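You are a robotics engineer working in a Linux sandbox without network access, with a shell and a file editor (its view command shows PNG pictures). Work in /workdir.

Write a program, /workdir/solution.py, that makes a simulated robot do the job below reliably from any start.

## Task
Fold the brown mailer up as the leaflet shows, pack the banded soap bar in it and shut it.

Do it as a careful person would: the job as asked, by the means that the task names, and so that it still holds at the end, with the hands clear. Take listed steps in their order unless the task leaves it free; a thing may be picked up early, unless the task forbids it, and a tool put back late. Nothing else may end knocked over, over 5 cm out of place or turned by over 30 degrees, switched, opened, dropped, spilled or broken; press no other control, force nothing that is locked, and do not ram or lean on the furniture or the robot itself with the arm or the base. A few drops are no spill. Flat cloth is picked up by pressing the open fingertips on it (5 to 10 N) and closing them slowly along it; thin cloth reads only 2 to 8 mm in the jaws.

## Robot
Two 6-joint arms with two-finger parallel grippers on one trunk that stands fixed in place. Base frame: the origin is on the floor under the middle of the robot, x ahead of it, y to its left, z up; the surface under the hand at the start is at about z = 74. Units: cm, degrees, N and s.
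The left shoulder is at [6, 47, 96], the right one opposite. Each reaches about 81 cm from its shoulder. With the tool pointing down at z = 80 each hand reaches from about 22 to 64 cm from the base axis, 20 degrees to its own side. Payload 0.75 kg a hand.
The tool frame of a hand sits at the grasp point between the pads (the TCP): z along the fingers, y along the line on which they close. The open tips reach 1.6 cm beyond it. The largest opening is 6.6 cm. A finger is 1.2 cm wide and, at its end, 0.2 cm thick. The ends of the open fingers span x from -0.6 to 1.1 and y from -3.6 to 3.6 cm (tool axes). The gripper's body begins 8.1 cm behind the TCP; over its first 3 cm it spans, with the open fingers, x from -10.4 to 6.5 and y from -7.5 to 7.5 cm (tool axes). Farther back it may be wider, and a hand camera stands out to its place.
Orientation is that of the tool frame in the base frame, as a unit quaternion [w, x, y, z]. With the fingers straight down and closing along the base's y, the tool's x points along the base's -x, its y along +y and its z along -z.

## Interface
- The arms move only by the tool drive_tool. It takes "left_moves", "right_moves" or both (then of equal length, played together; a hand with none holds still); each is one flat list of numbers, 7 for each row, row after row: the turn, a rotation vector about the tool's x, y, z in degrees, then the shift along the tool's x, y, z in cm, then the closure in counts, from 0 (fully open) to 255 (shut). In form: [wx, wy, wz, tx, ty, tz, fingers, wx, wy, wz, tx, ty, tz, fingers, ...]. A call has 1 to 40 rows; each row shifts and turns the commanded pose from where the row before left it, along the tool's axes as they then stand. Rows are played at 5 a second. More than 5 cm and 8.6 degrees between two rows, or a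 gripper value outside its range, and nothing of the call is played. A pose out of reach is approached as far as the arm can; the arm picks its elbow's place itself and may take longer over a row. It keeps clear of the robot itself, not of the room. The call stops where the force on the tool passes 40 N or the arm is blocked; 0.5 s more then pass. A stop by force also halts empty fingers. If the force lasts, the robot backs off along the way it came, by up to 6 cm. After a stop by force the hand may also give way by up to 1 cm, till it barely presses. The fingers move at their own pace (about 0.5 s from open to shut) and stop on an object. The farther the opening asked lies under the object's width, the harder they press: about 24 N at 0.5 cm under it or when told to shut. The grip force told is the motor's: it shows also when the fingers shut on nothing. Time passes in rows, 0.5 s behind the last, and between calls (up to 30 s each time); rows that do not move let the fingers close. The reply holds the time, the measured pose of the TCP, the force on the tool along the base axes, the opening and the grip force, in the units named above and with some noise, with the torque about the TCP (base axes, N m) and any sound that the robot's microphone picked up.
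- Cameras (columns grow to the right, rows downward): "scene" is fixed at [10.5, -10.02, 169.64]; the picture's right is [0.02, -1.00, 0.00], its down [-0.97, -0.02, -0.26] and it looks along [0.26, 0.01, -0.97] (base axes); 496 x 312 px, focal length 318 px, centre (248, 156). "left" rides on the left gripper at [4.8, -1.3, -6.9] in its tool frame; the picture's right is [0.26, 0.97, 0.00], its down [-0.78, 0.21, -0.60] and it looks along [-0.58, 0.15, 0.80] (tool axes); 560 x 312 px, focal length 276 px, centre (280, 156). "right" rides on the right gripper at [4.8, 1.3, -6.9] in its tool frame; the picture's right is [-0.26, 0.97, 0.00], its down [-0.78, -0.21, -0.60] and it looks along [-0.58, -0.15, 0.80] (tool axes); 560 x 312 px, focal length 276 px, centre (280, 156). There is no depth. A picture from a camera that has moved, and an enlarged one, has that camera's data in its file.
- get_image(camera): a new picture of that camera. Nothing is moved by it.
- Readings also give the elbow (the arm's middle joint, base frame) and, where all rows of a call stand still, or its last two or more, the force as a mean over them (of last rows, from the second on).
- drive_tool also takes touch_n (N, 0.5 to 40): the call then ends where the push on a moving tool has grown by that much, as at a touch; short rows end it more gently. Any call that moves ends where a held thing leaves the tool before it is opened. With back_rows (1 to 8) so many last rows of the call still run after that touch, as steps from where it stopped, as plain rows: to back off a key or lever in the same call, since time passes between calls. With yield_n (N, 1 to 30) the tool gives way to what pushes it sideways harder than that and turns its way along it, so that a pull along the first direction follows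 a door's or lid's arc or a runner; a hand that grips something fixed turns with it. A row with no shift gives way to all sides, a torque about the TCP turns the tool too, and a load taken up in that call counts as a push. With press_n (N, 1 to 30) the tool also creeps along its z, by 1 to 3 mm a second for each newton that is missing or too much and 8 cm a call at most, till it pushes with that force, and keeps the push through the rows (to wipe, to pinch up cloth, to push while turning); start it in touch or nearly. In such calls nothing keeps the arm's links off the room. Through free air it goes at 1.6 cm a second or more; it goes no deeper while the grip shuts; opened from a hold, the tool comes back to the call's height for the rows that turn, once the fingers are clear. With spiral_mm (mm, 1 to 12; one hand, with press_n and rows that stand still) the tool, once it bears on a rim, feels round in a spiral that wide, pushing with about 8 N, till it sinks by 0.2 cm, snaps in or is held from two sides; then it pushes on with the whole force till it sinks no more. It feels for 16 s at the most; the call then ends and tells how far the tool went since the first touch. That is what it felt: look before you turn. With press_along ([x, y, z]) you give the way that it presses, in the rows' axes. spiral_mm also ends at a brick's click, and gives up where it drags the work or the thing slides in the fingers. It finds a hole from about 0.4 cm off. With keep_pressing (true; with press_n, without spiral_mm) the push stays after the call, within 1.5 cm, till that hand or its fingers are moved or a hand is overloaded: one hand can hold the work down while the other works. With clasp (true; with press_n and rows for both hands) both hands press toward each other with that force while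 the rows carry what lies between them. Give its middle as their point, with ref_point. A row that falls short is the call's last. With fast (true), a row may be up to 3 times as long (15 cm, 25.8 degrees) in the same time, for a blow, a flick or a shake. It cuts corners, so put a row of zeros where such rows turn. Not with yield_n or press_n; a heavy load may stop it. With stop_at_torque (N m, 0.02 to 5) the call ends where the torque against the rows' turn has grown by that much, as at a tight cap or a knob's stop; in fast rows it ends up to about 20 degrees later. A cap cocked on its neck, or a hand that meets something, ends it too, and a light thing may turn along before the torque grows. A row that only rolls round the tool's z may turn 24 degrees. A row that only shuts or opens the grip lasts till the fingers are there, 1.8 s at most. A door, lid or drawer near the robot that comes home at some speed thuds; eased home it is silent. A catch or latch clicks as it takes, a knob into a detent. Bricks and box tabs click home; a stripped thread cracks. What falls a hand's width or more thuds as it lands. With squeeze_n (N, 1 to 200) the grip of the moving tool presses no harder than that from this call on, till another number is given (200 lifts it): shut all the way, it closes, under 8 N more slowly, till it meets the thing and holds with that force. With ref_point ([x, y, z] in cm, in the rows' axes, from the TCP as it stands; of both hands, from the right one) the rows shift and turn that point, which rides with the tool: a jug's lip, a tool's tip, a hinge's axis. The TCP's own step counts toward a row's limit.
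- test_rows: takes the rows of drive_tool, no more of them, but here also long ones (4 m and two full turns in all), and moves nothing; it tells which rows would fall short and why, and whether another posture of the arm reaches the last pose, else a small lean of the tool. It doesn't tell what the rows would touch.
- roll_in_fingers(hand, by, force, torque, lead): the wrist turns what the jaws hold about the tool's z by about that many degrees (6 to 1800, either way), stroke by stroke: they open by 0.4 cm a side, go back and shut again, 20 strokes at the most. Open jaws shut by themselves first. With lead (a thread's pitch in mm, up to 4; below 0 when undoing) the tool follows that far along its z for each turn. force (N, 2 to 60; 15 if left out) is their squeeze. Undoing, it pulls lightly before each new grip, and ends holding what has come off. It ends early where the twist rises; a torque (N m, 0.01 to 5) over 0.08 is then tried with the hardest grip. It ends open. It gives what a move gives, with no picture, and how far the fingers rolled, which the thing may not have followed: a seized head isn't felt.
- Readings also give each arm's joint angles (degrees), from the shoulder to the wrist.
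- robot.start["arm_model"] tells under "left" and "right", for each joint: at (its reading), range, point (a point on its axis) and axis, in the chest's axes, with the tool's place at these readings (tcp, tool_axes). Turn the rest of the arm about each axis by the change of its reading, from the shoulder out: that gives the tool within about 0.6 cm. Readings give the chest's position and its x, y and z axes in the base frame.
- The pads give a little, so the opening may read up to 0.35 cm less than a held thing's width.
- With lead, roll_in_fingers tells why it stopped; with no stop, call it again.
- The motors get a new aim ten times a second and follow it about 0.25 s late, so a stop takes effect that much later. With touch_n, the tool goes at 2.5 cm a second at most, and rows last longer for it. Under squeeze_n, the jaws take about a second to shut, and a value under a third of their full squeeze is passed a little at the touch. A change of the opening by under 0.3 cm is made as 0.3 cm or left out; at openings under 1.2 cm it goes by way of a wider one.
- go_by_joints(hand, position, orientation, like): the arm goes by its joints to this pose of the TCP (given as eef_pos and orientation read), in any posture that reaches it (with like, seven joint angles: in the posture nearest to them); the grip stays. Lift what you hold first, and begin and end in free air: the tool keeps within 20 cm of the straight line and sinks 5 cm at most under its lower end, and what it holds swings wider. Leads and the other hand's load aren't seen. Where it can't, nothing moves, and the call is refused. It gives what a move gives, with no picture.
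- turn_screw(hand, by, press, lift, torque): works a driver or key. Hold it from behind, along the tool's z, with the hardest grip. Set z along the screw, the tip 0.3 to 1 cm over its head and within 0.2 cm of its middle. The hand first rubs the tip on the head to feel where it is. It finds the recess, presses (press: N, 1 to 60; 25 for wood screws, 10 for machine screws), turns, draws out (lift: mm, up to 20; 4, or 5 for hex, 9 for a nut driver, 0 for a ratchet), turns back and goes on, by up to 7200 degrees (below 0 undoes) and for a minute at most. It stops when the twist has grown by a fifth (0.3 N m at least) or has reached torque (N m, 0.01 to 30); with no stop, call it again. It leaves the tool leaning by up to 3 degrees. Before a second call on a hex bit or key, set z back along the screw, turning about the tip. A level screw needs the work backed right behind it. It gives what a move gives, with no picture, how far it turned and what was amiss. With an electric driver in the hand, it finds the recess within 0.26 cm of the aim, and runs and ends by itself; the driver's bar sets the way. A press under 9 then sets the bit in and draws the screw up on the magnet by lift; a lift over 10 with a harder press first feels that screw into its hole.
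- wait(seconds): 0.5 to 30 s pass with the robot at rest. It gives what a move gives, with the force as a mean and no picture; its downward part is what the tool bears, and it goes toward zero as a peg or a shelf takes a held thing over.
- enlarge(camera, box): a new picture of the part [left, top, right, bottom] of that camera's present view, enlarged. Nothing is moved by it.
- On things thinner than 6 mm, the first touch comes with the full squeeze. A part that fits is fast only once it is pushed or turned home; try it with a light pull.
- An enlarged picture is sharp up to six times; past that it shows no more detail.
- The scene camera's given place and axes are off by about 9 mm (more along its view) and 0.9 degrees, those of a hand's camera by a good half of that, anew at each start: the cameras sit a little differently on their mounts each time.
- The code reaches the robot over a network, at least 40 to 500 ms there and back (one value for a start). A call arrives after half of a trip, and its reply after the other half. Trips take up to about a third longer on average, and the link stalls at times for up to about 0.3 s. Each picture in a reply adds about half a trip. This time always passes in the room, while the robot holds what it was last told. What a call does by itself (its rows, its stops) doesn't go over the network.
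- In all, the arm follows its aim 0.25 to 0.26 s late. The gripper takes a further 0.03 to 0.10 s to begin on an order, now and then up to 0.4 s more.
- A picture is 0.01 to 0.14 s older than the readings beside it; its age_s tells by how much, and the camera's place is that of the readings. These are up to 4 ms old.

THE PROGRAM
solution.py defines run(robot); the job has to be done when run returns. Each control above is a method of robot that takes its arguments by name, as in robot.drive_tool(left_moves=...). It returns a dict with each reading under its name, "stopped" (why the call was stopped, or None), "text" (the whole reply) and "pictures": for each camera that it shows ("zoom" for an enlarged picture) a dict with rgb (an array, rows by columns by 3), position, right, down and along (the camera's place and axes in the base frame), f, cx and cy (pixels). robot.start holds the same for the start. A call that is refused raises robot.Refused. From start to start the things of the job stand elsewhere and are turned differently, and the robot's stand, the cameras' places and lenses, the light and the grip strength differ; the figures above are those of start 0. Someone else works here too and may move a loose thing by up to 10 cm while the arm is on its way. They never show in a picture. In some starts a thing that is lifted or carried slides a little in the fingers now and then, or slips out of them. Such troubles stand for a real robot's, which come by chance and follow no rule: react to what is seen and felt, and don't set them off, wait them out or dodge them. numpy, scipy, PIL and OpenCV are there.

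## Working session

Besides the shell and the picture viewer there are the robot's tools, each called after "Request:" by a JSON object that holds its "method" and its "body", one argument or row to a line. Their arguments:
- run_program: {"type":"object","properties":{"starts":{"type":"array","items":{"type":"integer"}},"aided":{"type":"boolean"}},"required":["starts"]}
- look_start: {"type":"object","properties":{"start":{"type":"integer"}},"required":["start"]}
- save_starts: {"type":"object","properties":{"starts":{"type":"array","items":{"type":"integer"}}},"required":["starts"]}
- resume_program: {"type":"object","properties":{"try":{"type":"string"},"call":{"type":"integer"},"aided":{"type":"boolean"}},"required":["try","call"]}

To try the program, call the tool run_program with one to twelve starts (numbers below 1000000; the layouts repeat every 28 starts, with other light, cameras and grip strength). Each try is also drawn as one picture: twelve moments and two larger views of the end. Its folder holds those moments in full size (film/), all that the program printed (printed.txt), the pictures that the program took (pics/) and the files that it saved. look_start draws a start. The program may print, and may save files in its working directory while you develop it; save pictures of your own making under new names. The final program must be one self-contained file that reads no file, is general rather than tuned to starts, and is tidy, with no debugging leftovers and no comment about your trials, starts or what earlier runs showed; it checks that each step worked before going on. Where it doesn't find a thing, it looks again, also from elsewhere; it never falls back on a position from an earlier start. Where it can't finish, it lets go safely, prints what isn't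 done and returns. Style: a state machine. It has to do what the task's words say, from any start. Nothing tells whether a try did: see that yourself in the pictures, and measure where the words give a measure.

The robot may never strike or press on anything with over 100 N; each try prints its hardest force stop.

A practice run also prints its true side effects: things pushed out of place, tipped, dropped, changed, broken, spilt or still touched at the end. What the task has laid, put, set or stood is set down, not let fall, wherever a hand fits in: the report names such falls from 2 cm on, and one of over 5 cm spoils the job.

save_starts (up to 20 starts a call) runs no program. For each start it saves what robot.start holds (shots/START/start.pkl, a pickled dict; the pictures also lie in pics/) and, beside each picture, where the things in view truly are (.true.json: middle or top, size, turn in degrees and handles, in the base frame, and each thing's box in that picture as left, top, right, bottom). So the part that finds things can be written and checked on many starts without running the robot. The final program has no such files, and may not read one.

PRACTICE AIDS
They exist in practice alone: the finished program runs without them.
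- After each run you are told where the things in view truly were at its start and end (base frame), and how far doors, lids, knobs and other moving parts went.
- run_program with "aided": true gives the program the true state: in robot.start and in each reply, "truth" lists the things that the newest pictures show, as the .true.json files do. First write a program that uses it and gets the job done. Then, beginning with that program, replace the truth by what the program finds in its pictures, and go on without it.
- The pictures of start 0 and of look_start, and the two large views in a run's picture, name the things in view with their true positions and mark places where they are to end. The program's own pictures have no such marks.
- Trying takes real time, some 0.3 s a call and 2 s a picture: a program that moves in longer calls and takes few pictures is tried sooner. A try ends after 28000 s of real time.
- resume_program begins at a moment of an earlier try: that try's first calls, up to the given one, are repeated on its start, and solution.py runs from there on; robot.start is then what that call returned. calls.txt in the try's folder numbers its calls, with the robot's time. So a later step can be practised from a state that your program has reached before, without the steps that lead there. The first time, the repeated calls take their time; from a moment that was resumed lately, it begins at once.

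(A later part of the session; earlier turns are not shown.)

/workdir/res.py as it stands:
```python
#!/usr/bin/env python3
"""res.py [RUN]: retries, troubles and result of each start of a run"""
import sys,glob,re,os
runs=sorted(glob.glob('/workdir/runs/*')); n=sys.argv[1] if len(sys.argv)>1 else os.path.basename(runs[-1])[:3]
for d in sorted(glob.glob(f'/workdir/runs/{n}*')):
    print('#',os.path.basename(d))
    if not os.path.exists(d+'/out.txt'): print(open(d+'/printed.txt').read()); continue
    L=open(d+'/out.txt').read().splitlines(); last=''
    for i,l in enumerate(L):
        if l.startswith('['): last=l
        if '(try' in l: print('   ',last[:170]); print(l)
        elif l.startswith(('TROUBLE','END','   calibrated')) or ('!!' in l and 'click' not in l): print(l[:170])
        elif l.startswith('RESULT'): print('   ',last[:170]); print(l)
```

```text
start 324: the program ran to its end; ended at 1135 s after 567 calls; force stops 0; side effects: none; picture: runs/137_start324/film.png
truly, at the start (base frame, cm): brown mailer middle [34.7, 1.7, 74.1], turned -61.0 degrees; banded soap bar middle [49.6, -24.3, 75.5], turned -3.0 degrees; brown mailer inside top [35.1, 1.9, 74.3], turned -61.0 degrees; guest soap middle [38.8, -37.0, 76.7], turned -88.0 degrees; guest soap middle [44.8, -37.0, 76.7], turned -93.0 degrees; brown mailer left outer wall middle [29.2, 11.9, 74.1], turned to -0.0 degrees (shut 90.0, open 0.0); guest soap middle [32.8, -37.0, 76.7], turned -92.0 degrees; brown mailer left back ear middle [36.4, 14.8, 74.1], turned to 0.0 degrees (shut 90.0, open 0.0); brown mailer left wall top middle [27.7, 14.6, 74.1], turned to -0.0 degrees (shut 90.0, open 0.0); brown mailer back wall middle [41.7, 5.5, 74.1], turned to -0.0 degrees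 (shut 90.0, open 0.0); brown mailer left front ear middle [22.8, 7.4, 74.1], turned to -0.0 degrees (shut 90.0, open 0.0); brown mailer left inner wall middle [26.3, 17.2, 74.1], turned to -0.0 degrees (shut 90.0, open 0.0); brown mailer front wall middle [27.8, -2.1, 74.1], turned to 0.0 degrees (shut 90.0, open 0.0); brown mailer right inner wall middle [43.2, -13.8, 74.1], turned to -0.0 degrees (shut 90.0, open 0.0); guest soap middle [26.8, -37.0, 76.7], turned -87.0 degrees; brown mailer left lid wing middle [43.9, 17.7, 74.1], turned to 0.0 degrees (shut 90.0, open 0.0)
truly, at the end (base frame, cm): brown mailer middle [32.5, -4.2, 74.1], turned -91.0 degrees; guest soap middle [32.8, -37.0, 76.7], turned -92.0 degrees; guest soap middle [26.8, -37.0, 76.7], turned -87.0 degrees; guest soap middle [38.8, -37.0, 76.7], turned -88.0 degrees; brown mailer right wall top middle [32.4, -12.8, 79.7], turned to 80.3 degrees (shut 90.0, open 0.0); guest soap middle [44.8, -37.0, 76.7], turned -93.0 degrees; brown mailer right outer wall middle [32.4, -13.1, 76.9], turned to 89.6 degrees (shut 90.0, open 0.0); brown mailer right inner wall middle [32.4, -12.4, 77.1], turned to 98.8 degrees (shut 90.0, open 0.0); brown mailer left wall top middle [32.7, 4.3, 79.7], turned to 80.6 degrees (shut 90.0, open 0.0); brown mailer lid middle [32.6, -4.2, 79.4], turned to 91.3 degrees (shut 90.0, open 0.0); brown mailer left outer wall middle [32.7, 4.6, 76.9], turned to 89.6 degrees (shut 90.0, open 0.0); brown mailer left inner wall middle [32.7, 3.9, 77.1], turned to 98.5 degrees (shut 90.0, open 0.0); brown mailer tuck flap middle [27.6, -4.2, 76.8], turned to 88.2 degrees (shut 90.0, open 0.0); brown mailer front wall middle [27.3, -4.2, 76.9], turned to 89.1 degrees (shut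 90.0, open 0.0); brown mailer back wall middle [37.6, -4.3, 76.9], turned to 91.4 degrees (shut 90.0, open 0.0); washcloth middle [34.1, -57.7, 76.0], its own corners [[35.4, -57.5, 74.5], [42.8, -65.9, 74.5], [22.0, -57.0, 74.5], [34.5, -43.8, 74.6]], 40% lying open
truly, parts that move: brown mailer left outer wall turns from 90 (shut) to 0 (open) degrees: -0 at the start, -0 to 90.5 on the way, 89.6 at the end; brown mailer left back ear turns from 90 (shut) to 0 (open) degrees: 0 at the start, -27.1 to 144.4 on the way, 89.5 at the end; brown mailer left wall top turns from 90 (shut) to 0 (open) degrees: -0 at the start, -0 to 97.4 on the way, 80.6 at the end; brown mailer back wall turns from 90 (shut) to 0 (open) degrees: -0 at the start, -0 to 147.6 on the way, 91.4 at the end; brown mailer left front ear turns from 90 (shut) to 0 (open) degrees: -0 at the start, -3.4 to 147.4 on the way, 89.4 at the end; brown mailer left inner wall turns from 90 (shut) to 0 (open) degrees: -0 at the start, -0 to 110.6 on the way, 98.5 at the end; brown mailer front wall turns from 90 (shut) to 0 (open) degrees: 0 at the start, 0 to 136.2 on the way, 89.1 at the end; brown mailer right inner wall turns from 90 (shut) to 0 (open) degrees: -0 at the start, -0 to 111.4 on the way, 98.8 at the end

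start 344: the program ran to its end; ended at 1207 s after 596 calls; force stops 0; side effects: none; picture: runs/137_start344/film.png
truly, at the start (base frame, cm): brown mailer middle [34.1, -1.8, 74.1], turned -106.0 degrees; banded soap bar middle [29.1, -28.4, 75.5], turned 2.0 degrees; brown mailer inside top [34.5, -1.9, 74.3], turned -106.0 degrees; brown mailer left outer wall middle [37.3, 9.3, 74.1], turned to -0.0 degrees (shut 90.0, open 0.0); brown mailer left front ear middle [29.6, 10.7, 74.1], turned to -0.0 degrees (shut 90.0, open 0.0); brown mailer left wall top middle [38.2, 12.3, 74.1], turned to -0.0 degrees (shut 90.0, open 0.0); brown mailer front wall middle [26.5, 0.4, 74.1], turned to 0.0 degrees (shut 90.0, open 0.0); brown mailer left back ear middle [44.5, 6.3, 74.1], turned to 0.0 degrees (shut 90.0, open 0.0); guest soap middle [44.8, -37.0, 76.7], turned -93.0 degrees; brown mailer left inner wall middle [39.0, 15.1, 74.1], turned to -0.0 degrees (shut 90.0, open 0.0); brown mailer back wall middle [41.7, -4.1, 74.1], turned to -0.0 degrees (shut 90.0, open 0.0); guest soap middle [38.8, -37.0, 76.7], turned -88.0 degrees; guest soap middle [32.8, -37.0, 76.7], turned -92.0 degrees; brown mailer left lid wing middle [51.9, 3.0, 74.1], turned to 0.0 degrees (shut 90.0, open 0.0); brown mailer right outer wall middle [30.8, -13.0, 74.1], turned to -0.0 degrees (shut 90.0, open 0.0); brown mailer lid middle [49.1, -6.2, 74.1], turned to -0.0 degrees (shut 90.0, open 0.0)
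truly, at the end (base frame, cm): guest soap middle [32.8, -37.0, 76.7], turned -92.0 degrees; guest soap middle [26.8, -37.0, 76.7], turned -87.0 degrees; guest soap middle [38.8, -37.0, 76.7], turned -88.0 degrees; guest soap middle [44.8, -37.0, 76.7], turned -93.0 degrees; brown mailer right wall top middle [32.9, -11.9, 79.7], turned to 80.7 degrees (shut 90.0, open 0.0); brown mailer right outer wall middle [32.9, -12.2, 76.9], turned to 89.6 degrees (shut 90.0, open 0.0); brown mailer right inner wall middle [32.9, -11.5, 77.1], turned to 98.5 degrees (shut 90.0, open 0.0); brown mailer right lid wing middle [33.0, -10.9, 77.4], turned to 94.1 degrees (shut 90.0, open 0.0); brown mailer left wall top middle [33.4, 5.2, 79.7], turned to 80.4 degrees (shut 90.0, open 0.0); brown mailer left outer wall middle [33.4, 5.5, 76.9], turned to 89.6 degrees (shut 90.0, open 0.0); brown mailer lid middle [33.2, -3.4, 79.4], turned to 91.3 degrees (shut 90.0, open 0.0); brown mailer left inner wall middle [33.4, 4.8, 77.1], turned to 98.7 degrees (shut 90.0, open 0.0); brown mailer tuck flap middle [28.3, -3.2, 76.8], turned to 88.2 degrees (shut 90.0, open 0.0); brown mailer front wall middle [28.0, -3.2, 76.9], turned to 89.1 degrees (shut 90.0, open 0.0); brown mailer back wall middle [38.2, -3.5, 76.9], turned to 91.3 degrees (shut 90.0, open 0.0); washcloth middle [34.1, -57.7, 76.0], its own corners [[35.4, -57.5, 74.5], [42.8, -65.9, 74.5], [22.0, -57.0, 74.5], [34.5, -43.8, 74.6]], 40% lying open
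truly, parts that move: brown mailer left outer wall turns from 90 (shut) to 0 (open) degrees: -0 at the start, -0 to 90.5 on the way, 89.6 at the end; brown mailer left front ear turns from 90 (shut) to 0 (open) degrees: -0 at the start, -8.6 to 146.9 on the way, 89.4 at the end; brown mailer left wall top turns from 90 (shut) to 0 (open) degrees: -0 at the start, -0 to 98.3 on the way, 80.4 at the end; brown mailer front wall turns from 90 (shut) to 0 (open) degrees: 0 at the start, 0 to 138.8 on the way, 89.1 at the end; brown mailer left back ear turns from 90 (shut) to 0 (open) degrees: 0 at the start, -29.2 to 140.6 on the way, 89.5 at the end; brown mailer left inner wall turns from 90 (shut) to 0 (open) degrees: -0 at the start, -0 to 110.5 on the way, 98.7 at the end; brown mailer back wall turns from 90 (shut) to 0 (open) degrees: -0 at the start, -0 to 148.6 on the way, 91.3 at the end; brown mailer left lid wing turns from 90 (shut) to 0 (open) degrees: 0 at the start, -1.3 to 162.5 on the way, 93.5 at the end

start 351: the program ran to its end; ended at 1194 s after 603 calls; force stops 0; side effects: none; picture: runs/137_start351/film.png
truly, at the start (base frame, cm): brown mailer middle [42.1, 7.3, 74.1], turned -63.0 degrees; banded soap bar middle [62.3, -13.3, 75.5], turned 25.0 degrees; brown mailer inside top [42.5, 7.5, 74.3], turned -63.0 degrees; brown mailer left outer wall middle [36.9, 17.7, 74.1], turned to -0.0 degrees (shut 90.0, open 0.0); brown mailer left wall top middle [35.5, 20.4, 74.1], turned to -0.0 degrees (shut 90.0, open 0.0); brown mailer right front ear middle [40.1, -5.8, 74.1], turned to -0.0 degrees (shut 90.0, open 0.0); brown mailer left inner wall middle [34.1, 23.1, 74.1], turned to -0.0 degrees (shut 90.0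, open 0.0); brown mailer left front ear middle [30.4, 13.4, 74.1], turned to -0.0 degrees (shut 90.0, open 0.0); brown mailer left back ear middle [44.2, 20.4, 74.1], turned to 0.0 degrees (shut 90.0, open 0.0); brown mailer right inner wall middle [50.2, -8.4, 74.1], turned to -0.0 degrees (shut 90.0, open 0.0); brown mailer right wall top middle [48.8, -5.8, 74.1], turned to -0.0 degrees (shut 90.0, open 0.0); brown mailer front wall middle [35.1, 3.8, 74.1], turned to 0.0 degrees (shut 90.0, open 0.0); brown mailer back wall middle [49.2, 10.9, 74.1], turned to -0.0 degrees (shut 90.0, open 0.0); brown mailer right outer wall middle [47.4, -3.0, 74.1], turned to -0.0 degrees (shut 90.0, open 0.0); brown mailer left lid wing middle [51.7, 23.1, 74.1], turned to 0.0 degrees (shut 90.0, open 0.0); brown mailer lid middle [56.1, 14.4, 74.1], turned to -0.0 degrees (shut 90.0, open 0.0)
truly, at the end (base frame, cm): brown mailer right wall top middle [34.3, -1.1, 79.7], turned to 79.8 degrees (shut 90.0, open 0.0); brown mailer right outer wall middle [34.2, -1.4, 76.9], turned to 89.6 degrees (shut 90.0, open 0.0); brown mailer left wall top middle [36.6, 15.8, 79.7], turned to 81.3 degrees (shut 90.0, open 0.0); brown mailer right inner wall middle [34.3, -0.7, 77.1], turned to 99.3 degrees (shut 90.0, open 0.0); brown mailer right lid wing middle [34.5, -0.3, 77.4], turned to 89.5 degrees (shut 90.0, open 0.0); brown mailer left outer wall middle [36.6, 16.2, 76.9], turned to 89.6 degrees (shut 90.0, open 0.0); brown mailer left inner wall middle [36.5, 15.5, 77.1], turned to 97.8 degrees (shut 90.0, open 0.0); brown mailer lid middle [35.5, 7.4, 79.4], turned to 91.4 degrees (shut 90.0, open 0.0); brown mailer back wall middle [40.5, 6.7, 76.9], turned to 91.3 degrees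 (shut 90.0, open 0.0); brown mailer front wall middle [30.3, 8.1, 76.9], turned to 89.2 degrees (shut 90.0, open 0.0); guest soap middle [66.3, -21.4, 76.7], turned -42.0 degrees; guest soap middle [70.6, -17.1, 76.7], turned -47.0 degrees; guest soap middle [74.8, -12.9, 76.7], turned -43.0 degrees
truly, parts that move: brown mailer left outer wall turns from 90 (shut) to 0 (open) degrees: -0 at the start, -0 to 90.5 on the way, 89.6 at the end; brown mailer left wall top turns from 90 (shut) to 0 (open) degrees: -0 at the start, -0 to 96.5 on the way, 81.3 at the end; brown mailer right front ear turns from 90 (shut) to 0 (open) degrees: -0 at the start, -10.6 to 149.8 on the way, 89.4 at the end; brown mailer left inner wall turns from 90 (shut) to 0 (open) degrees: -0 at the start, -0 to 109.7 on the way, 97.8 at the end; brown mailer left front ear turns from 90 (shut) to 0 (open) degrees: -0 at the start, -10.6 to 150.4 on the way, 89.4 at the end; brown mailer left back ear turns from 90 (shut) to 0 (open) degrees: 0 at the start, -42.8 to 139.7 on the way, 89.5 at the end; brown mailer right inner wall turns from 90 (shut) to 0 (open) degrees: -0 at the start, -0 to 110.4 on the way, 99.3 at the end; brown mailer right wall top turns from 90 (shut) to 0 (open) degrees: -0 at the start, -0.3 to 98.5 on the way, 79.8 at the end
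```

```bash
cd /workdir && ./res.py 137 | cut -c1-150 | grep -v "calibrated" | grep -v "look.*front=[0-9]\{1,2\} |" | head -90; echo; cut -c1-220 runs/137_start335/out.txt
```

```text
# 137_start218
    [21] look 1283s [32.8 -2.9 -2.1] fit 0.75 back=89 front=89 Lw=98 lid=100 Rw=98 tuck=88 | off [ 0.1 -0.1 -0.9]  
RESULT 19 1287s
# 137_start304
== 1 lift the front wall (try 1)
TROUBLE pack the soap bar the soap bar has been moved
    [17] look 1056s [32.5 -6.2  0.2] fit 0.92 back=89 front=89 lid=-43 | off [ 0.1 -0.1  0.3]  
== 12 pack the soap bar (try 1)
    [24] look 1480s [33.1 -8.   2.9] fit 0.92 back=89 front=89 Lw=97 lid=90 Rw=91 tuck=87 | off [ 0.1 -0.1 -0. ]  
RESULT 19 1485s
# 137_start311
== 1 lift the front wall (try 1)
    [23] look 1419s [32.6 -3.   1. ] fit 0.82 back=89 front=89 Lw=96 lid=105 Rw=101 tuck=88 | off [ 0.1 -0.  -0.5]  Rw+7
RESULT 19 1423s
# 137_start324
    [21] look 1132s [32.9 -4.  -0.9] fit 0.85 back=89 front=89 Lw=91 lid=92 Rw=95 tuck=88 | off [ 0.1 -0.2  0.5]  
RESULT 19 1135s
# 137_start332
   !! 686.6 {'stopped': 'stopped in row 4 (left hand): the held thing left the tool; the commanded pose is now the measured one', 'stopped in row 4 (l
   !! 687.5 {'stopped': 'stopped (left hand): the held thing left the tool; the commanded pose is now the measured one', 'stopped (left hand)': 'the h
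    [21] look 1262s [32.8 -7.5 -1.5] fit 0.82 back=89 front=89 Lw=104 lid=100 Rw=96 tuck=88 | off [ 0.1 -0.2 -0.4]  
RESULT 19 1266s
# 137_start335
    [4] look 201s [35.9 -4.7 12.9] fit 0.92  | off [ 0. -0.  0.]  Rfe+10
== 1 lift the front wall (try 1)
   !! 380.0 {'heard': 'thud'}
END Lost('the mailer is not seen standing on the table') Traceback (most recent call last):
    [11] look 432s [ 37.7 -21.1  -5.4] fit 0.02 back=112 front=35 lid=46 | off [ 17.4   2.4 -63.3] TILT 158 
RESULT 3 432s
# 137_start337
    [22] look 1395s [32.7 -3.4  1.1] fit 0.86 back=89 front=89 Lw=95 lid=105 Rw=92 tuck=88 | off [ 0.1 -0.  -1.1]  
RESULT 19 1400s
# 137_start344
    [3] look 171s [36.2  1.1  7.2] fit 0.98  | off [0.1 0.1 0.8]  
== 1 lift the front wall (try 1)
    [21] look 1204s [33.3 -3.4 -2.3] fit 0.89 back=89 front=89 Lw=104 lid=90 Rw=96 tuck=88 | off [0.3 0.2 0.3]  
RESULT 19 1207s
# 137_start351
    [22] look 1191s [36.5  6.9 -8.1] fit 0.90 back=89 front=89 Lw=100 lid=96 Rw=88 tuck=88 | off [ 0.  -0.1  0.7]  Lw+6
RESULT 19 1194s
# 137_start362
    [21] look 1266s [32.8 -2.8 -3. ] fit 0.81 back=89 front=89 Lw=99 lid=105 Rw=104 tuck=88 | off [ 0.1 -0.1  0.3]  Rw+9
RESULT 19 1270s
# 137_start368
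    [21] look 1330s [33.1 -3.1 -0.7] fit 0.84 back=89 front=89 Lw=96 lid=91 Rw=104 tuck=88 | off [ 0.2  0.  -0. ]  Rw+10
RESULT 19 1334s
# 137_start369
== 1 lift the front wall (try 1)
    [22] look 1304s [32.3 -3.3  1.4] fit 0.83 back=89 front=89 Lw=102 lid=91 Rw=97 tuck=88 | off [ 0.1 -0.2 -0.4]  
RESULT 19 1308s

== 0 find the flat mailer 
   survey [40.37  8.02 34.4 ] [40.37  8.02 34.4 ] [40.49  7.93 34.42] 11
   survey [40.37  8.02 34.4 ] [40.37  8.02 34.4 ] [40.48  7.94 34.41] 11
   calibrated [39.65  7.95 34.85] [11, 11]
   frame off [ 0.05  0.25 -0.15]
   top Top(angle=0, near=16.5, left=-7.5)
[1] look 100s [39.5  8.  34.9] fit 0.98  | off [-0.1  0.1  0. ]  
== 1 lift the front wall 
   confirm [ 0.05 -0.05 -0.04] 0.9
[2] look 136s [37.6 -4.6 17.5] fit 0.92  | off [0.  0.  0.7]  Rfe+10
   confirm [-0.16  0.46  0.01] 0.67
[3] look 162s [36.1 -4.7 12.5] fit 0.90  | off [-0.  -0.1 -0.3]  Rfe+10
   confirm [-0.07  0.06  0.07] 0.86
  . pried r miss [ 3.3 -1.3 -0.3] F [ 2  2 -4] gap 4.99 l miss [0.2 0.4 0.5] F [-1  9 25] gap 0.0
[4] look 201s [35.9 -4.7 12.9] fit 0.92  | off [ 0. -0.  0.]  Rfe+10
== 1 lift the front wall (try 1)
   confirm [-0.04  0.06  0.08] 0.85
  . pried r miss [0.7 0.  0.3] F [-9 -2  3] gap 5.22 l miss [0.6 0.4 0.5] F [12 -5 20] gap 0.0
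[5] look 243s [36.2 -4.6 14. ] fit 0.91 front=20 | off [ 0.1 -0.1  0.2]  Rfe+10
== 2 fold the front wall up 
   confirm [-0.1   0.45  0.01] 0.66
[6] look 268s [35.7 -4.5 12.5] fit 0.90 front=20 | off [ 0.  -0.1 -0.4]  Rfe+10
   confirm [-0.1   0.07  0.09] 0.84
  . swept r miss [ 0.3 -0.   0.1] F [-4 -4  5] gap 2.56
[7] look 306s [36.2 -4.5 15.3] fit 0.90 front=79 | off [ 0.  -0.1  0.4]  Rfe+10
== 3 raise the back wall 
   confirm [-0.05  0.09  0.01] 0.91
[8] look 334s [35.4 -4.7  9.9] fit 0.90 front=79 | off [-0. -0.  0.]  Rfe+10
   confirm [ 0.15 -0.01  0.2 ] 0.94
   !! 380.0 {'heard': 'thud'}
  . half l miss [ 0.2 -0.   0.2] F [ 0 -1  0] gap 6.59
  . 143 l miss [-0.2 -0.1 -0.3] F [ 0 -2 -2] gap 6.59 r miss [-0.6 -1.5 -1.7] F [ 2  2 -5] gap 0.0 q [ 23  36 114  51  36 -34] dq [-0.2  1.3  0.4 -4.4 -1.5  0.1]
[9] look 422s [ 27.  -15.4   8.8] fit 0.05 back=110 front=109 lid=5 | off [  6.7   8.1 -49. ] TILT 158 
[10] look 426s [37.9 -9.7 -4. ] fit 0.00 back=110 front=110 lid=55 | off [ 17.7  13.8 -61.9] TILT 158 
[11] look 432s [ 37.7 -21.1  -5.4] fit 0.02 back=112 front=35 lid=46 | off [ 17.4   2.4 -63.3] TILT 158 
END Lost('the mailer is not seen standing on the table') Traceback (most recent call last):
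  File "solution.py", line 1903, in run
    work_through(job,agenda)
    ~~~~~~~~~~~~^^^^^^^^^^^^
  File "solution.py", line 1797, in work_through
    if attempt(job, state):
       ~~~~~~~^^^^^^^^^^^^
  File "solution.py", line 1777, in attempt
    job.look(*state.parts)
    ~~~~~~~~^^^^^^^^^^^^^^
  File "solution.py", line 965, in look
    raise Lost("the mailer is not seen standing on the table")
<run_path>.Lost: the mailer is not seen standing on the table

RESULT 3 432s
```

View /workdir/runs/137_start335/film.png

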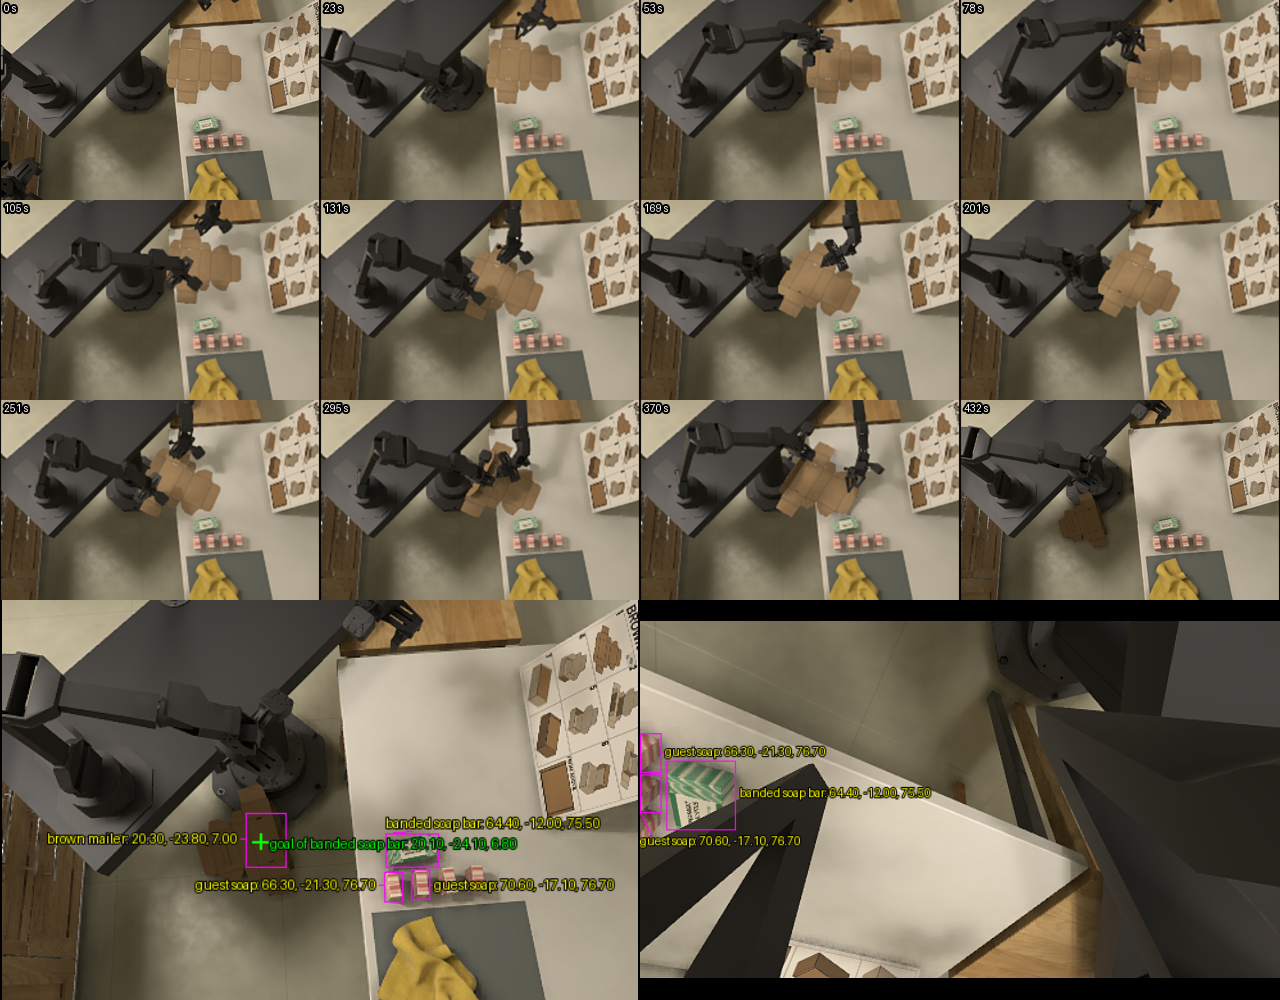

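```bash
cd /workdir; ls; wc -l dev/*.py; grep -n "def \|^class " dev/see.py
```

```text
__pycache__
dev
ed.py
final_130.py
geo1.py
last.sh
mf.sh
mk.py
mk.sh
mock.py
old
pics
pry.sh
rect.py
res.py
runs
sheet.py
shots
solution.py
start0
    16 dev/an1.py
    26 dev/an2.py
    42 dev/an3.py
    29 dev/an4.py
    22 dev/an5.py
   107 dev/box.py
    51 dev/coll.py
   418 dev/core.py
    96 dev/dbg.py
    10 dev/e1.py
    28 dev/e10.py
    16 dev/e11.py
    19 dev/e2.py
    12 dev/e3.py
    32 dev/e4.py
    28 dev/e5.py
    21 dev/e6.py
    28 dev/e7.py
    29 dev/e8.py
    20 dev/e9.py
    44 dev/earscan.py
     7 dev/exp.py
    20 dev/holdscan.py
    33 dev/kin.py
   112 dev/lib0.py
    14 dev/lk.py
    51 dev/reachscan.py
    24 dev/scan.py
   380 dev/see.py
    28 dev/soapscan.py
   906 dev/task.py
   594 dev/task_v1.py
    71 dev/vis0.py
  3334 total
5:class Top(namedtuple("Top", "angle near left")):
8:    def point(self, depth, across):
11:    def depth(self, point):
14:    def holds(self, points, width):
20:def camera_pose(picture):
26:def nudged(pose, change):
32:def chained(first, second):
36:def between(first, second):
41:class View:
44:    def __init__(self, picture, pose, top=None):
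58:    def project(self, points, pose=None):
63:    def ground(self, pixels, height=TABLE):
70:    def sample(image, pixels):
73:    def plan(self, image, angle, along, across):
78:    def mask(self, box):
85:    def contour(self, box):
98:    def edges(self, pixels, normals, reach):
110:    def scale(self, box):
115:def search(box, views, reach, swing, step=1.0):
134:def align(views, build, leeway, reaches=(1.2, 0.9, 0.6, 0.4, 0.3, 0.3)):
151:        def misses(numbers):
167:def locate_camera(view, box):
176:def follow(box, views, panels=()):
180:    def build(x):
189:def likeliest(box, views, choices):
191:    def merit(folds):
198:def possible_folds(part):
210:def track(box, views, parts=(), reach=12, swing=24):
223:def find_top(scene, views):
244:def find_soap(views):
262:    def misses(place, size):
273:def soap_in_place(soap, view):
282:def soap_inside(box, views):
298:class Eyes:
301:    def __init__(self, robot, hands):
308:    def hand_view(self, name):
313:    def scene_view(self, middle, radius):
321:    def views(self, box):
324:    def stance(self, name, stance, target, distance):
329:    def sightings(self, name, box):
341:    def calibrate(self, box, sightings):
351:    def adjust(self, box, poses, least):
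353:        def unpack(x):
356:        def misses(x):
```

```bash
cd /workdir; cat dev/see.py
```

```text
# ---------------------------------------------------------------- seeing

class Top(namedtuple("Top", "angle near left")):
    """The work top: how it is turned to the robot, and how far along its own axes its near and left edges lie."""

    def point(self, depth, across):
        return rz(self.angle) @ vec(self.near + depth, self.left - across, TABLE)

    def depth(self, point):
        return (point @ rz(self.angle))[0] - self.near

    def holds(self, points, width):
        """Which points lie in the working area, which begins at the near left corner."""
        u, v, _ = np.moveaxis(points @ rz(self.angle), -1, 0)
        return (self.near < u) & (u < self.near + 45) & (self.left - width < v) & (v < self.left)


def camera_pose(picture):
    """Place and axes (right, down, along) of a camera as its picture gives them."""
    axes = np.column_stack([picture[key] for key in ("right", "down", "along")])
    return vec(*picture["position"]), Rotation.from_matrix(axes).as_matrix()


def nudged(pose, change):
    """A pose shifted along (cm) and turned about (degrees) its own axes."""
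    p, R = pose
    return p + R @ change[:3], R @ turn(change[3:])


def chained(first, second):
    return first[0] + first[1] @ second[0], first[1] @ second[1]


def between(first, second):
    """The second pose in the frame of the first."""
    return first[1].T @ (second[0] - first[0]), first[1].T @ second[1]


class View:
    """A picture, the pose that it was taken from, and what its colours say. Brown beside the work top is no card."""

    def __init__(self, picture, pose, top=None):
        self.pose, self.top, self.f, self.middle = pose, top, picture["f"], vec(picture["cx"], picture["cy"])
        rgb = cv2.GaussianBlur(picture["rgb"].astype(np.float32), (0, 0), 0.8)
        unclipped = rgb[rgb.max(2) < 250]
        white = np.median(unclipped[unclipped[:, 2] >= np.percentile(unclipped[:, 2], 85)], axis=0)
        red, green, blue = np.moveaxis(rgb / white + 0.02, 2, 0)
        warmth, tint, light = np.log(red / blue), np.log(green / np.sqrt(red * blue)), (red + green + blue) / 3
        self.brown, self.light = red - blue, light
        self.card = ((warmth > 0.25) & (np.abs(tint) < 0.2)).astype(np.float32)
        self.bare = ((self.card == 0) & (light > 0.4)).astype(np.float32)
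        self.green = (np.log(green / red) > 0.14) & (tint > 0.07) & (light > 0.2)
        rows, columns = np.indices(light.shape) + 0.5
        self.evidence = self.card * (top.holds(self.ground(np.dstack([columns, rows])), 59) if top else 1) - self.bare

    def project(self, points, pose=None):
        p, R = pose or self.pose
        q = (points - p) @ R
        return self.middle + self.f * q[..., :2] / np.maximum(q[..., 2:], 1.0)

    def ground(self, pixels, height=TABLE):
        """Where the rays through these pixels meet a level plane."""
        p, R = self.pose
        rays = (pixels - self.middle) / self.f @ R[:, :2].T + R[:, 2]
        return p + rays * (height - p[2]) / np.minimum(rays[..., 2:], -1e-3)

    @staticmethod
    def sample(image, pixels):
        return ndimage.map_coordinates(image, [pixels[..., 1] - 0.5, pixels[..., 0] - 0.5], order=1)

    def plan(self, image, angle, along, across):
        """An image laid out on a grid of the table's plane, the grid turned by `angle`."""
        u, v = np.meshgrid(along, across, indexing="ij")
        return self.sample(image, self.project(np.dstack([u, v, np.full(u.shape, TABLE)]) @ rz(angle).T))

    def mask(self, box):
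        """The pixels that the mailer covers."""
        mask = np.zeros(self.card.shape, np.uint8)
        for corners in box.faces():
            cv2.fillPoly(mask, [np.clip((self.project(corners) - 0.5) * 16, -1e5, 1e5).astype(np.int32)], 1, shift=4)
        return mask

    def contour(self, box):
        """Points on the mailer's outline in this view: their panels, spots, pixels and outward normals."""
        low, high, ahead, out = (self.project(box.points(RIM_PANEL, RIM_SPOT + step))
                                 for step in (0, CARD * UP, 0.1 * cross(UP, RIM_OUT), 0.1 * RIM_OUT))
        normals = (ahead - low)[:, ::-1] * (1, -1)
        normals *= (np.sign((normals * (out - low)).sum(1)) / (np.linalg.norm(normals, axis=1) + 1e-9))[:, None]
        upper = (((high - low) * normals).sum(1) > 0)[:, None]
        pixels, mask = np.where(upper, high, low), self.mask(box).astype(np.float32)
        keep = ((pixels > 4) & (pixels < vec(*mask.shape[::-1]) - 4)).all(1) & (np.linalg.norm(ahead - low, axis=1) > 0.1)
        for step in (2.0, 4.0):
            keep &= self.sample(mask, pixels + step * normals) < 0.3
        return RIM_PANEL[keep], (RIM_SPOT + upper * CARD * UP)[keep], pixels[keep], normals[keep]

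    def edges(self, pixels, normals, reach):
        """How far along each normal, within `reach` pixels, card gives way to bare ground (nan: nowhere)."""
        steps = np.arange(-2 * int(reach) - 6, 2 * int(reach) + 7) / 2
        line = pixels[:, None] + normals[:, None] * steps[:, None]
        brown, card, bare = (self.sample(image, line) for image in (self.brown, self.card, self.bare))
        fall = np.maximum(brown[:, 4:-8] - brown[:, 8:-4], 0)
        steps = steps[6:-6]
        merit = fall * card[:, :-12] * bare[:, 12:] * (1 - 0.4 * np.abs(steps) / reach)
        best = merit.argmax(1)
        weights = np.maximum(fall - 0.5 * fall[np.arange(len(best)), best, None], 0) * (np.abs(steps - steps[best, None]) < 1.2)
        return np.where(merit.max(1) > 0.03, weights @ steps / (weights.sum(1) + 1e-9), np.nan)

    def scale(self, box):
        """Pixels to the cm at the mailer."""
        return self.f / np.linalg.norm(box.centre - self.pose[0])


def search(box, views, reach, swing, step=1.0):
    """The mailer moved, by up to `reach` cm and `swing` degrees, to where its outline suits the views best."""
    offsets = np.arange(-reach, reach + 1e-6, step)
    shifts = np.array([(x, y, 0) for x in offsets for y in offsets])
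    yaws = np.arange(-swing, swing + 1e-6, 4 * step)
    scores = np.zeros((len(yaws), len(shifts)))
    for view in views:
        panels, spots, pixels, normals = (column[::3] for column in view.contour(box))
        points = box.points(panels, spots)
        depths = (points - view.pose[0]) @ view.pose[1][:, 2]
        outward = normals @ view.pose[1][:, :2].T * (depths / view.f * view.scale(box) * 0.7 * step)[:, None]
        for i, yaw in enumerate(yaws):
            for sign in (1, -1):
                moved = (points - sign * outward - box.centre) @ rz(yaw).T + box.centre
                scores[i] += sign * view.sample(view.evidence, view.project(moved + shifts[:, None])).sum(1)
    i, k = np.unravel_index(scores.argmax(), scores.shape)
    return Mailer(*(box.place + (*shifts[k, :2], yaws[i])), box.folds)


def align(views, build, leeway, reaches=(1.2, 0.9, 0.6, 0.4, 0.3, 0.3)):
    """Fit the mailer's outline to the views.

    `build` makes a mailer and the views' poses from numbers that stray from zero by about `leeway`.
    Gives the best numbers, and how many points of the outline were met of how many that were in sight."""
    leeway, x = np.asarray(leeway, float), np.zeros(len(leeway))
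    for reach in reaches:
        box, poses = build(x)
        matches, seen = [], 0
        for view, pose in zip(views, poses):
            view.pose = pose
            panels, spots, pixels, normals = view.contour(box)
            offsets = view.edges(pixels, normals, max(reach * view.scale(box), 2))
            found = np.isfinite(offsets)
            seen += (found | (view.sample(np.abs(view.evidence), pixels + 3 * normals) > 0.5)).sum()
            matches.append((panels[found], spots[found], (pixels + normals * offsets[:, None])[found], normals[found] / view.scale(box)))

        def misses(numbers):
            trial, trial_poses = build(numbers)
            return np.concatenate([((view.project(trial.points(panels, spots), pose) - pixels) * normals).sum(1)
                                   for view, pose, (panels, spots, pixels, normals) in zip(views, trial_poses, matches)])
        miss = misses(x)
        slopes = np.column_stack([(misses(x + step) - miss) * 100 for step in np.diag(leeway / 100)])
        change = np.zeros(len(x))
        for _ in range(4):
            weights = 1 / ((0.25 * reach + 0.1) ** 2 * (1 + ((miss + slopes @ change) / (0.25 * reach)) ** 2))
            change = -np.linalg.solve(slopes.T * weights @ slopes + np.eye(len(x)), slopes.T * weights @ miss + x / leeway)
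        x = x + change * leeway
    for view, pose in zip(views, build(x)[1]):
        view.pose = pose
    return x, int((np.abs(miss + slopes @ change) < 0.15).sum()), int(seen)


def locate_camera(view, box):
    """Correct a view's pose by the flat blank; tells whether the blank was seen well enough for that."""
    seeming = search(box, [view], 6, 12)
    back = rz(box.yaw - seeming.yaw)
    guess = box.centre + back @ (view.pose[0] - seeming.centre), back @ view.pose[1]
    _, met, seen = align([view], lambda x: (box, [nudged(guess, x)]), [1.5] * 3 + [3] * 3, (2.0, 1.6, 1.2, 1.2, 0.9, 0.6, 0.4, 0.3, 0.2, 0.2))
    return met > max(50, 0.7 * seen)


def follow(box, views, panels=()):
    """The mailer's place and the folds of these panels as the views have them, and the share of its outline that fits."""
    poses, count = [view.pose for view in views], 3 + len(panels)

    def build(x):
        folds = {**box.folds, **{panel: box.folds[panel] + change for panel, change in zip(panels, x[3:])}}
        return Mailer(*(box.place + x[:3]), folds), [nudged(pose, vec(0, 0, 0, *x[count + 3 * i:][:3])) for i, pose in enumerate(poses)]
    x, met, seen = align(views, build, [2, 2, 5] + [8] * len(panels) + [0.15] * 3 * len(views))
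    for view, pose in zip(views, poses):
        view.pose = pose
    return build(x)[0], met / max(seen, 60)


def likeliest(box, views, choices):
    """Of these sets of folds, the one with which the mailer covers the most card and the least bare ground."""
    def merit(folds):
        trial = Mailer(*box.place, {**box.folds, **folds})
        covered = sum(view.evidence[view.mask(trial) > 0].sum() / view.scale(box) ** 2 for view in views)
        return covered - 0.02 * sum(abs(angle - box.folds[panel]) for panel, angle in folds.items())
    return max(choices, key=merit)


def possible_folds(part):
    """The ways in which a panel, a whole side wall, or the lid with its tuck flap may stand."""
    if part == "closure":
        tucked = [(lid, np.interp(lid, (60, 72, 91), (113, 101, 88))) for lid in np.arange(61.0, 92, 5)]
        return [{"lid": lid, "tuck": tuck} for lid, tuck in tucked + [(lid, 70.0) for lid in np.arange(-60.0, 86, 5)]]
    if part in HANDS:
        loose = [(outer, curl / 2, curl / 2) for outer in range(0, 75, 10) for curl in range(0, 130, 30)]
        return [*(side_folds(part, *angles) for angles in loose), locked_folds(part)]
    low, high = {"lid": (-65, 95), "tuck": (0, 130)}.get(part, (-25, 115) if " " in part else (0, 110))
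    return [{part: float(angle)} for angle in range(low, high + 1, 5)]


def track(box, views, parts=(), reach=12, swing=24):
    """Find the mailer again, these parts newly folded; gives it and the share of its outline that fits."""
    for step in (1.0, 0.5):
        box = search(box, views, reach, swing, step)
        for part in parts:
            if not box.locked(part):
                box.folds.update(likeliest(box, views, possible_folds(part)))
        free = [panel for panel, angle in box.folds.items() if abs(angle) > 2 and not box.locked(panel)]
        box, fit = follow(box, views, free)
        reach, swing = 1.0, 2.0
    return box, fit


def find_top(scene, views):
    """The work top ends where the scene turns dark, and on its left where a wooden table begins."""
    depths, widths, steps = np.arange(12, 36, 0.5), np.arange(-15, 42, 0.25), {}
    for angle in range(-45, 46, 15):
        light = scene.plan(scene.light, angle, depths, np.arange(-70, 25))
        steps[angle] = ((light[3:] > 0.55) & (light[:-3] < 0.72 * light[3:])).sum(1)
    angle = max(steps, key=lambda angle: steps[angle].max())
    near, ends = depths[np.argmax(steps[angle] > 0.8 * steps[angle].max())] + 1.0, 0
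    for view in views:
        bare, wood = (view.plan(image, angle, near + np.arange(3, 38), widths) > 0.5 for image in (view.bare, view.card))
        ends += (bare[:, :-24] & bare[:, 2:-22] & ~bare[:, 6:-18] & wood[:, 14:-10] & wood[:, 24:]).sum(0)
    if ends.max() < 12:
        raise Trouble("the work top's edges are not in sight")
    return Top(angle, near, widths[ends.argmax()] + 1.0)


SOAP = vec(10.5, 5.1, 3.0)
CUBE = np.array([(x, y, z) for x in (-0.5, 0.5) for y in (-0.5, 0.5) for z in (0, 1)])
Soap = namedtuple("Soap", "centre yaw size miss")


def find_soap(views):
    """Fit the soap bar, lying on any of its faces, to the green in the views; None if there is none."""
    blobs = []
    for view in views:
        count, labels, stats, _ = cv2.connectedComponentsWithStats(cv2.morphologyEx(view.green.astype(np.uint8), cv2.MORPH_OPEN, np.ones((2, 2))))
        rows, columns = np.nonzero((labels > 0) & (stats[labels, cv2.CC_STAT_AREA] > 12))
        pixels = np.column_stack([columns, rows]) + 0.5
        spots = view.ground(pixels, TABLE + 2.5)
        near = view.top.holds(spots + rz(view.top.angle) @ (5, 0, 0), 72)
        if near.sum() > 40:
            near &= np.linalg.norm(spots - np.median(spots[near], axis=0), axis=1) < 11
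            blobs.append((view, pixels[near], spots[near]))
    if not blobs:
        return None
    ways = np.array([(cos(a), sin(a)) for a in range(0, 360, 15)]).T
    spots = max((spots for *_, spots in blobs), key=len)
    (x, y), (first, second), heading = cv2.minAreaRect(spots[:, :2].astype(np.float32))

    def misses(place, size):
        corners = CUBE * size @ rz(place[2]).T + (*place[:2], TABLE)
        beyond = [((view.project(corners) @ ways).max(0) - (pixels @ ways).max(0) - 1) * np.linalg.norm(corners[0] - view.pose[0]) / view.f
                  for view, pixels, _ in blobs]
        return np.concatenate(beyond) - 0.2
    fits = [(least_squares(misses, (x, y, heading + 90 * (second > first)), args=(size,), loss="soft_l1", f_scale=0.15), size)
            for size in (SOAP, SOAP[[0, 2, 1]], SOAP[[1, 2, 0]])]
    fit, size = min(fits, key=lambda pair: pair[0].cost * pair[1][2])
    return Soap(vec(*fit.x[:2], TABLE), (fit.x[2] + 90) % 180 - 90, size, np.median(np.abs(fit.fun)))


def soap_in_place(soap, view):
    """Whether the green that a close view shows lies where the soap bar was found."""
    corners = CUBE * (soap.size + (2.0, 1.0, 0.2)) @ rz(soap.yaw).T + soap.centre
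    outline = cv2.fillConvexPoly(np.zeros(view.green.shape, np.uint8), cv2.convexHull(view.project(corners).astype(np.int32)), 1)
    pixels = np.argwhere(view.green)
    near = pixels[np.linalg.norm(view.ground(pixels[:, ::-1] + 0.5) - soap.centre, axis=1) < 16]
    return outline[tuple(near.T)].sum() > max(1500, 0.97 * len(near))


def soap_inside(box, views):
    """Whether the soap bar is seen lying in the tray."""
    spots = np.concatenate([view.ground(np.argwhere(view.green)[:, ::-1] + 0.5, TABLE + CARD + SOAP[2]) for view in views])
    spots = np.abs((spots - box.centre) @ rz(box.yaw))
    near, within = (spots[:, :2] < (16, 20)).all(1).sum(), (spots[:, :2] < (5.0, 8.0)).all(1).sum()
    return within > max(80, 0.9 * near)


# How the hands are held to look at the mailer: (lean, bearing, roll)
WATCH, LOW = (10, 70, 70), (36, 88, 88)
STANCES = ((15, 55, 0), (25, 55, -60), (50, 90, -150), (50, 120, -30), (35, 90, 0), (50, 120, 0), (35, 90, 30),
           (25, 90, 150), (35, 20, -150), (35, 0, 150), (25, 0, 120))
# How far an arm may be off its readings: joints (degrees), base (cm), camera mount (cm, degrees)
ARM_LEEWAY = vec(0.7, 0.4, 0.6, 2.5, 2.5, 1.5, 0.8, 0.3, 0.15, 0.5, 0.5, 0.5, 0.6, 0.6, 0.6)


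class Eyes:
    """The three cameras, and where they truly are."""

    def __init__(self, robot, hands):
        self.robot, self.hands = robot, hands
        pictures = robot.start["pictures"]
        self.given = {name: between(hands[name].pose(), camera_pose(pictures[name])) for name in HANDS}
        self.mounts = dict(self.given)
        self.scene, self.top = View(pictures["scene"], camera_pose(pictures["scene"])), None

    def hand_view(self, name):
        arm, picture = self.hands[name], self.robot.get_image(camera=name)["pictures"][name]
        arm.q = arm.solve(*chained(camera_pose(picture), between(self.given[name], (np.zeros(3), np.eye(3)))), arm.q)
        return View(picture, chained(arm.pose(), self.mounts[name]), self.top)

    def scene_view(self, middle, radius):
        """The scene camera's view, enlarged to what lies within `radius` of a point."""
        size = vec(*self.scene.card.shape[::-1])
        half = np.minimum(size / size[1] * radius * self.scene.f / np.linalg.norm(middle - self.scene.pose[0]), size / 2)
        centre = np.clip(self.scene.project(middle), half, size - half)
        reply = self.robot.enlarge(camera="scene", box=[int(round(v)) for v in (*(centre - half), *(centre + half))])
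        return View(reply["pictures"]["zoom"], self.scene.pose, self.top)

    def views(self, box):
        return [*map(self.hand_view, HANDS), self.scene_view(box.point(3, 0, 4), 24)]

    def stance(self, name, stance, target, distance):
        """Aim of an open hand whose camera has the target a little above its fingertips."""
        R, (offset, axes) = slanted(name, *stance), self.given[name]
        return Aim(target - R @ (distance * axes @ unit((0, -0.2, 1)) + offset), R, OPEN, at=(0, 0, 0))

    def sightings(self, name, box):
        """Joint readings and views of a hand that looks at the flat blank from all round."""
        arm, found = self.hands[name], []
        target = np.clip(box.point(3, 0, 0), (30, -15, 0), (45, 15, TABLE))
        outward = (target - arm.points[1]) * (1, 1, 0)
        target -= unit(outward) * max(np.linalg.norm(outward) - 63, 0)
        for stance in STANCES:
            self.hands.travel({name: self.stance(name, stance, target, 24)})
            view = self.hand_view(name)
            found.append((arm.q, view))
        return found

    def calibrate(self, box, sightings):
        """Learn from the sightings how the arms are off, roughly at first and then closely; gives the blank."""
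        for least in (3, 7):
            poses = {name: [(q, view.pose) for q, view in sightings[name] if locate_camera(view, box)] for name in HANDS}
            box = self.adjust(box, poses, least)
            for name in HANDS:
                for q, view in sightings[name]:
                    view.pose = chained(self.hands[name].pose(q), self.mounts[name])
        return box

    def adjust(self, box, poses, least):
        """Fit both arms and the blank's place to joint readings and true camera poses, leaving out those that disagree."""
        def unpack(x):
            return Mailer(*(box.place + 3 * x[:3])), dict(zip(HANDS, x[3:].reshape(2, -1) * ARM_LEEWAY))

        def misses(x):
            blank, arms = unpack(x)
            rows = []
            for name, errors in arms.items():
                for q, pose in poses[name]:
                    p, R = self.hands[name].chain(q + errors[:6])[:2]
                    p, R = chained((p + errors[6:9], R), nudged(self.given[name], errors[9:]))
                    true_p, true_R = chained((blank.centre, rz(blank.yaw)), between((box.centre, rz(box.yaw)), pose))
                    rows.append([*(p - true_p + 18 * (R - true_R)[:, 2]), *(0.3 * rotvec(R @ true_R.T))])
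            return np.array(rows)
        x = np.zeros(33)
        while True:
            if min(map(len, poses.values())) < least:
                raise Trouble("the flat blank was not seen well enough")
            x = least_squares(lambda x: np.append(misses(x) / 0.1, x), x, loss="soft_l1", f_scale=2.0).x
            sizes = np.linalg.norm(misses(x)[:, :3], axis=1)
            if sizes.max() < 0.4:
                break
            name, index = [(name, i) for name in HANDS for i in range(len(poses[name]))][sizes.argmax()]
            del poses[name][index]
        blank, arms = unpack(x)
        for name, errors in arms.items():
            self.hands[name].correct(errors[:6], errors[6:9])
            self.mounts[name] = nudged(self.given[name], errors[9:])
        return blank
```

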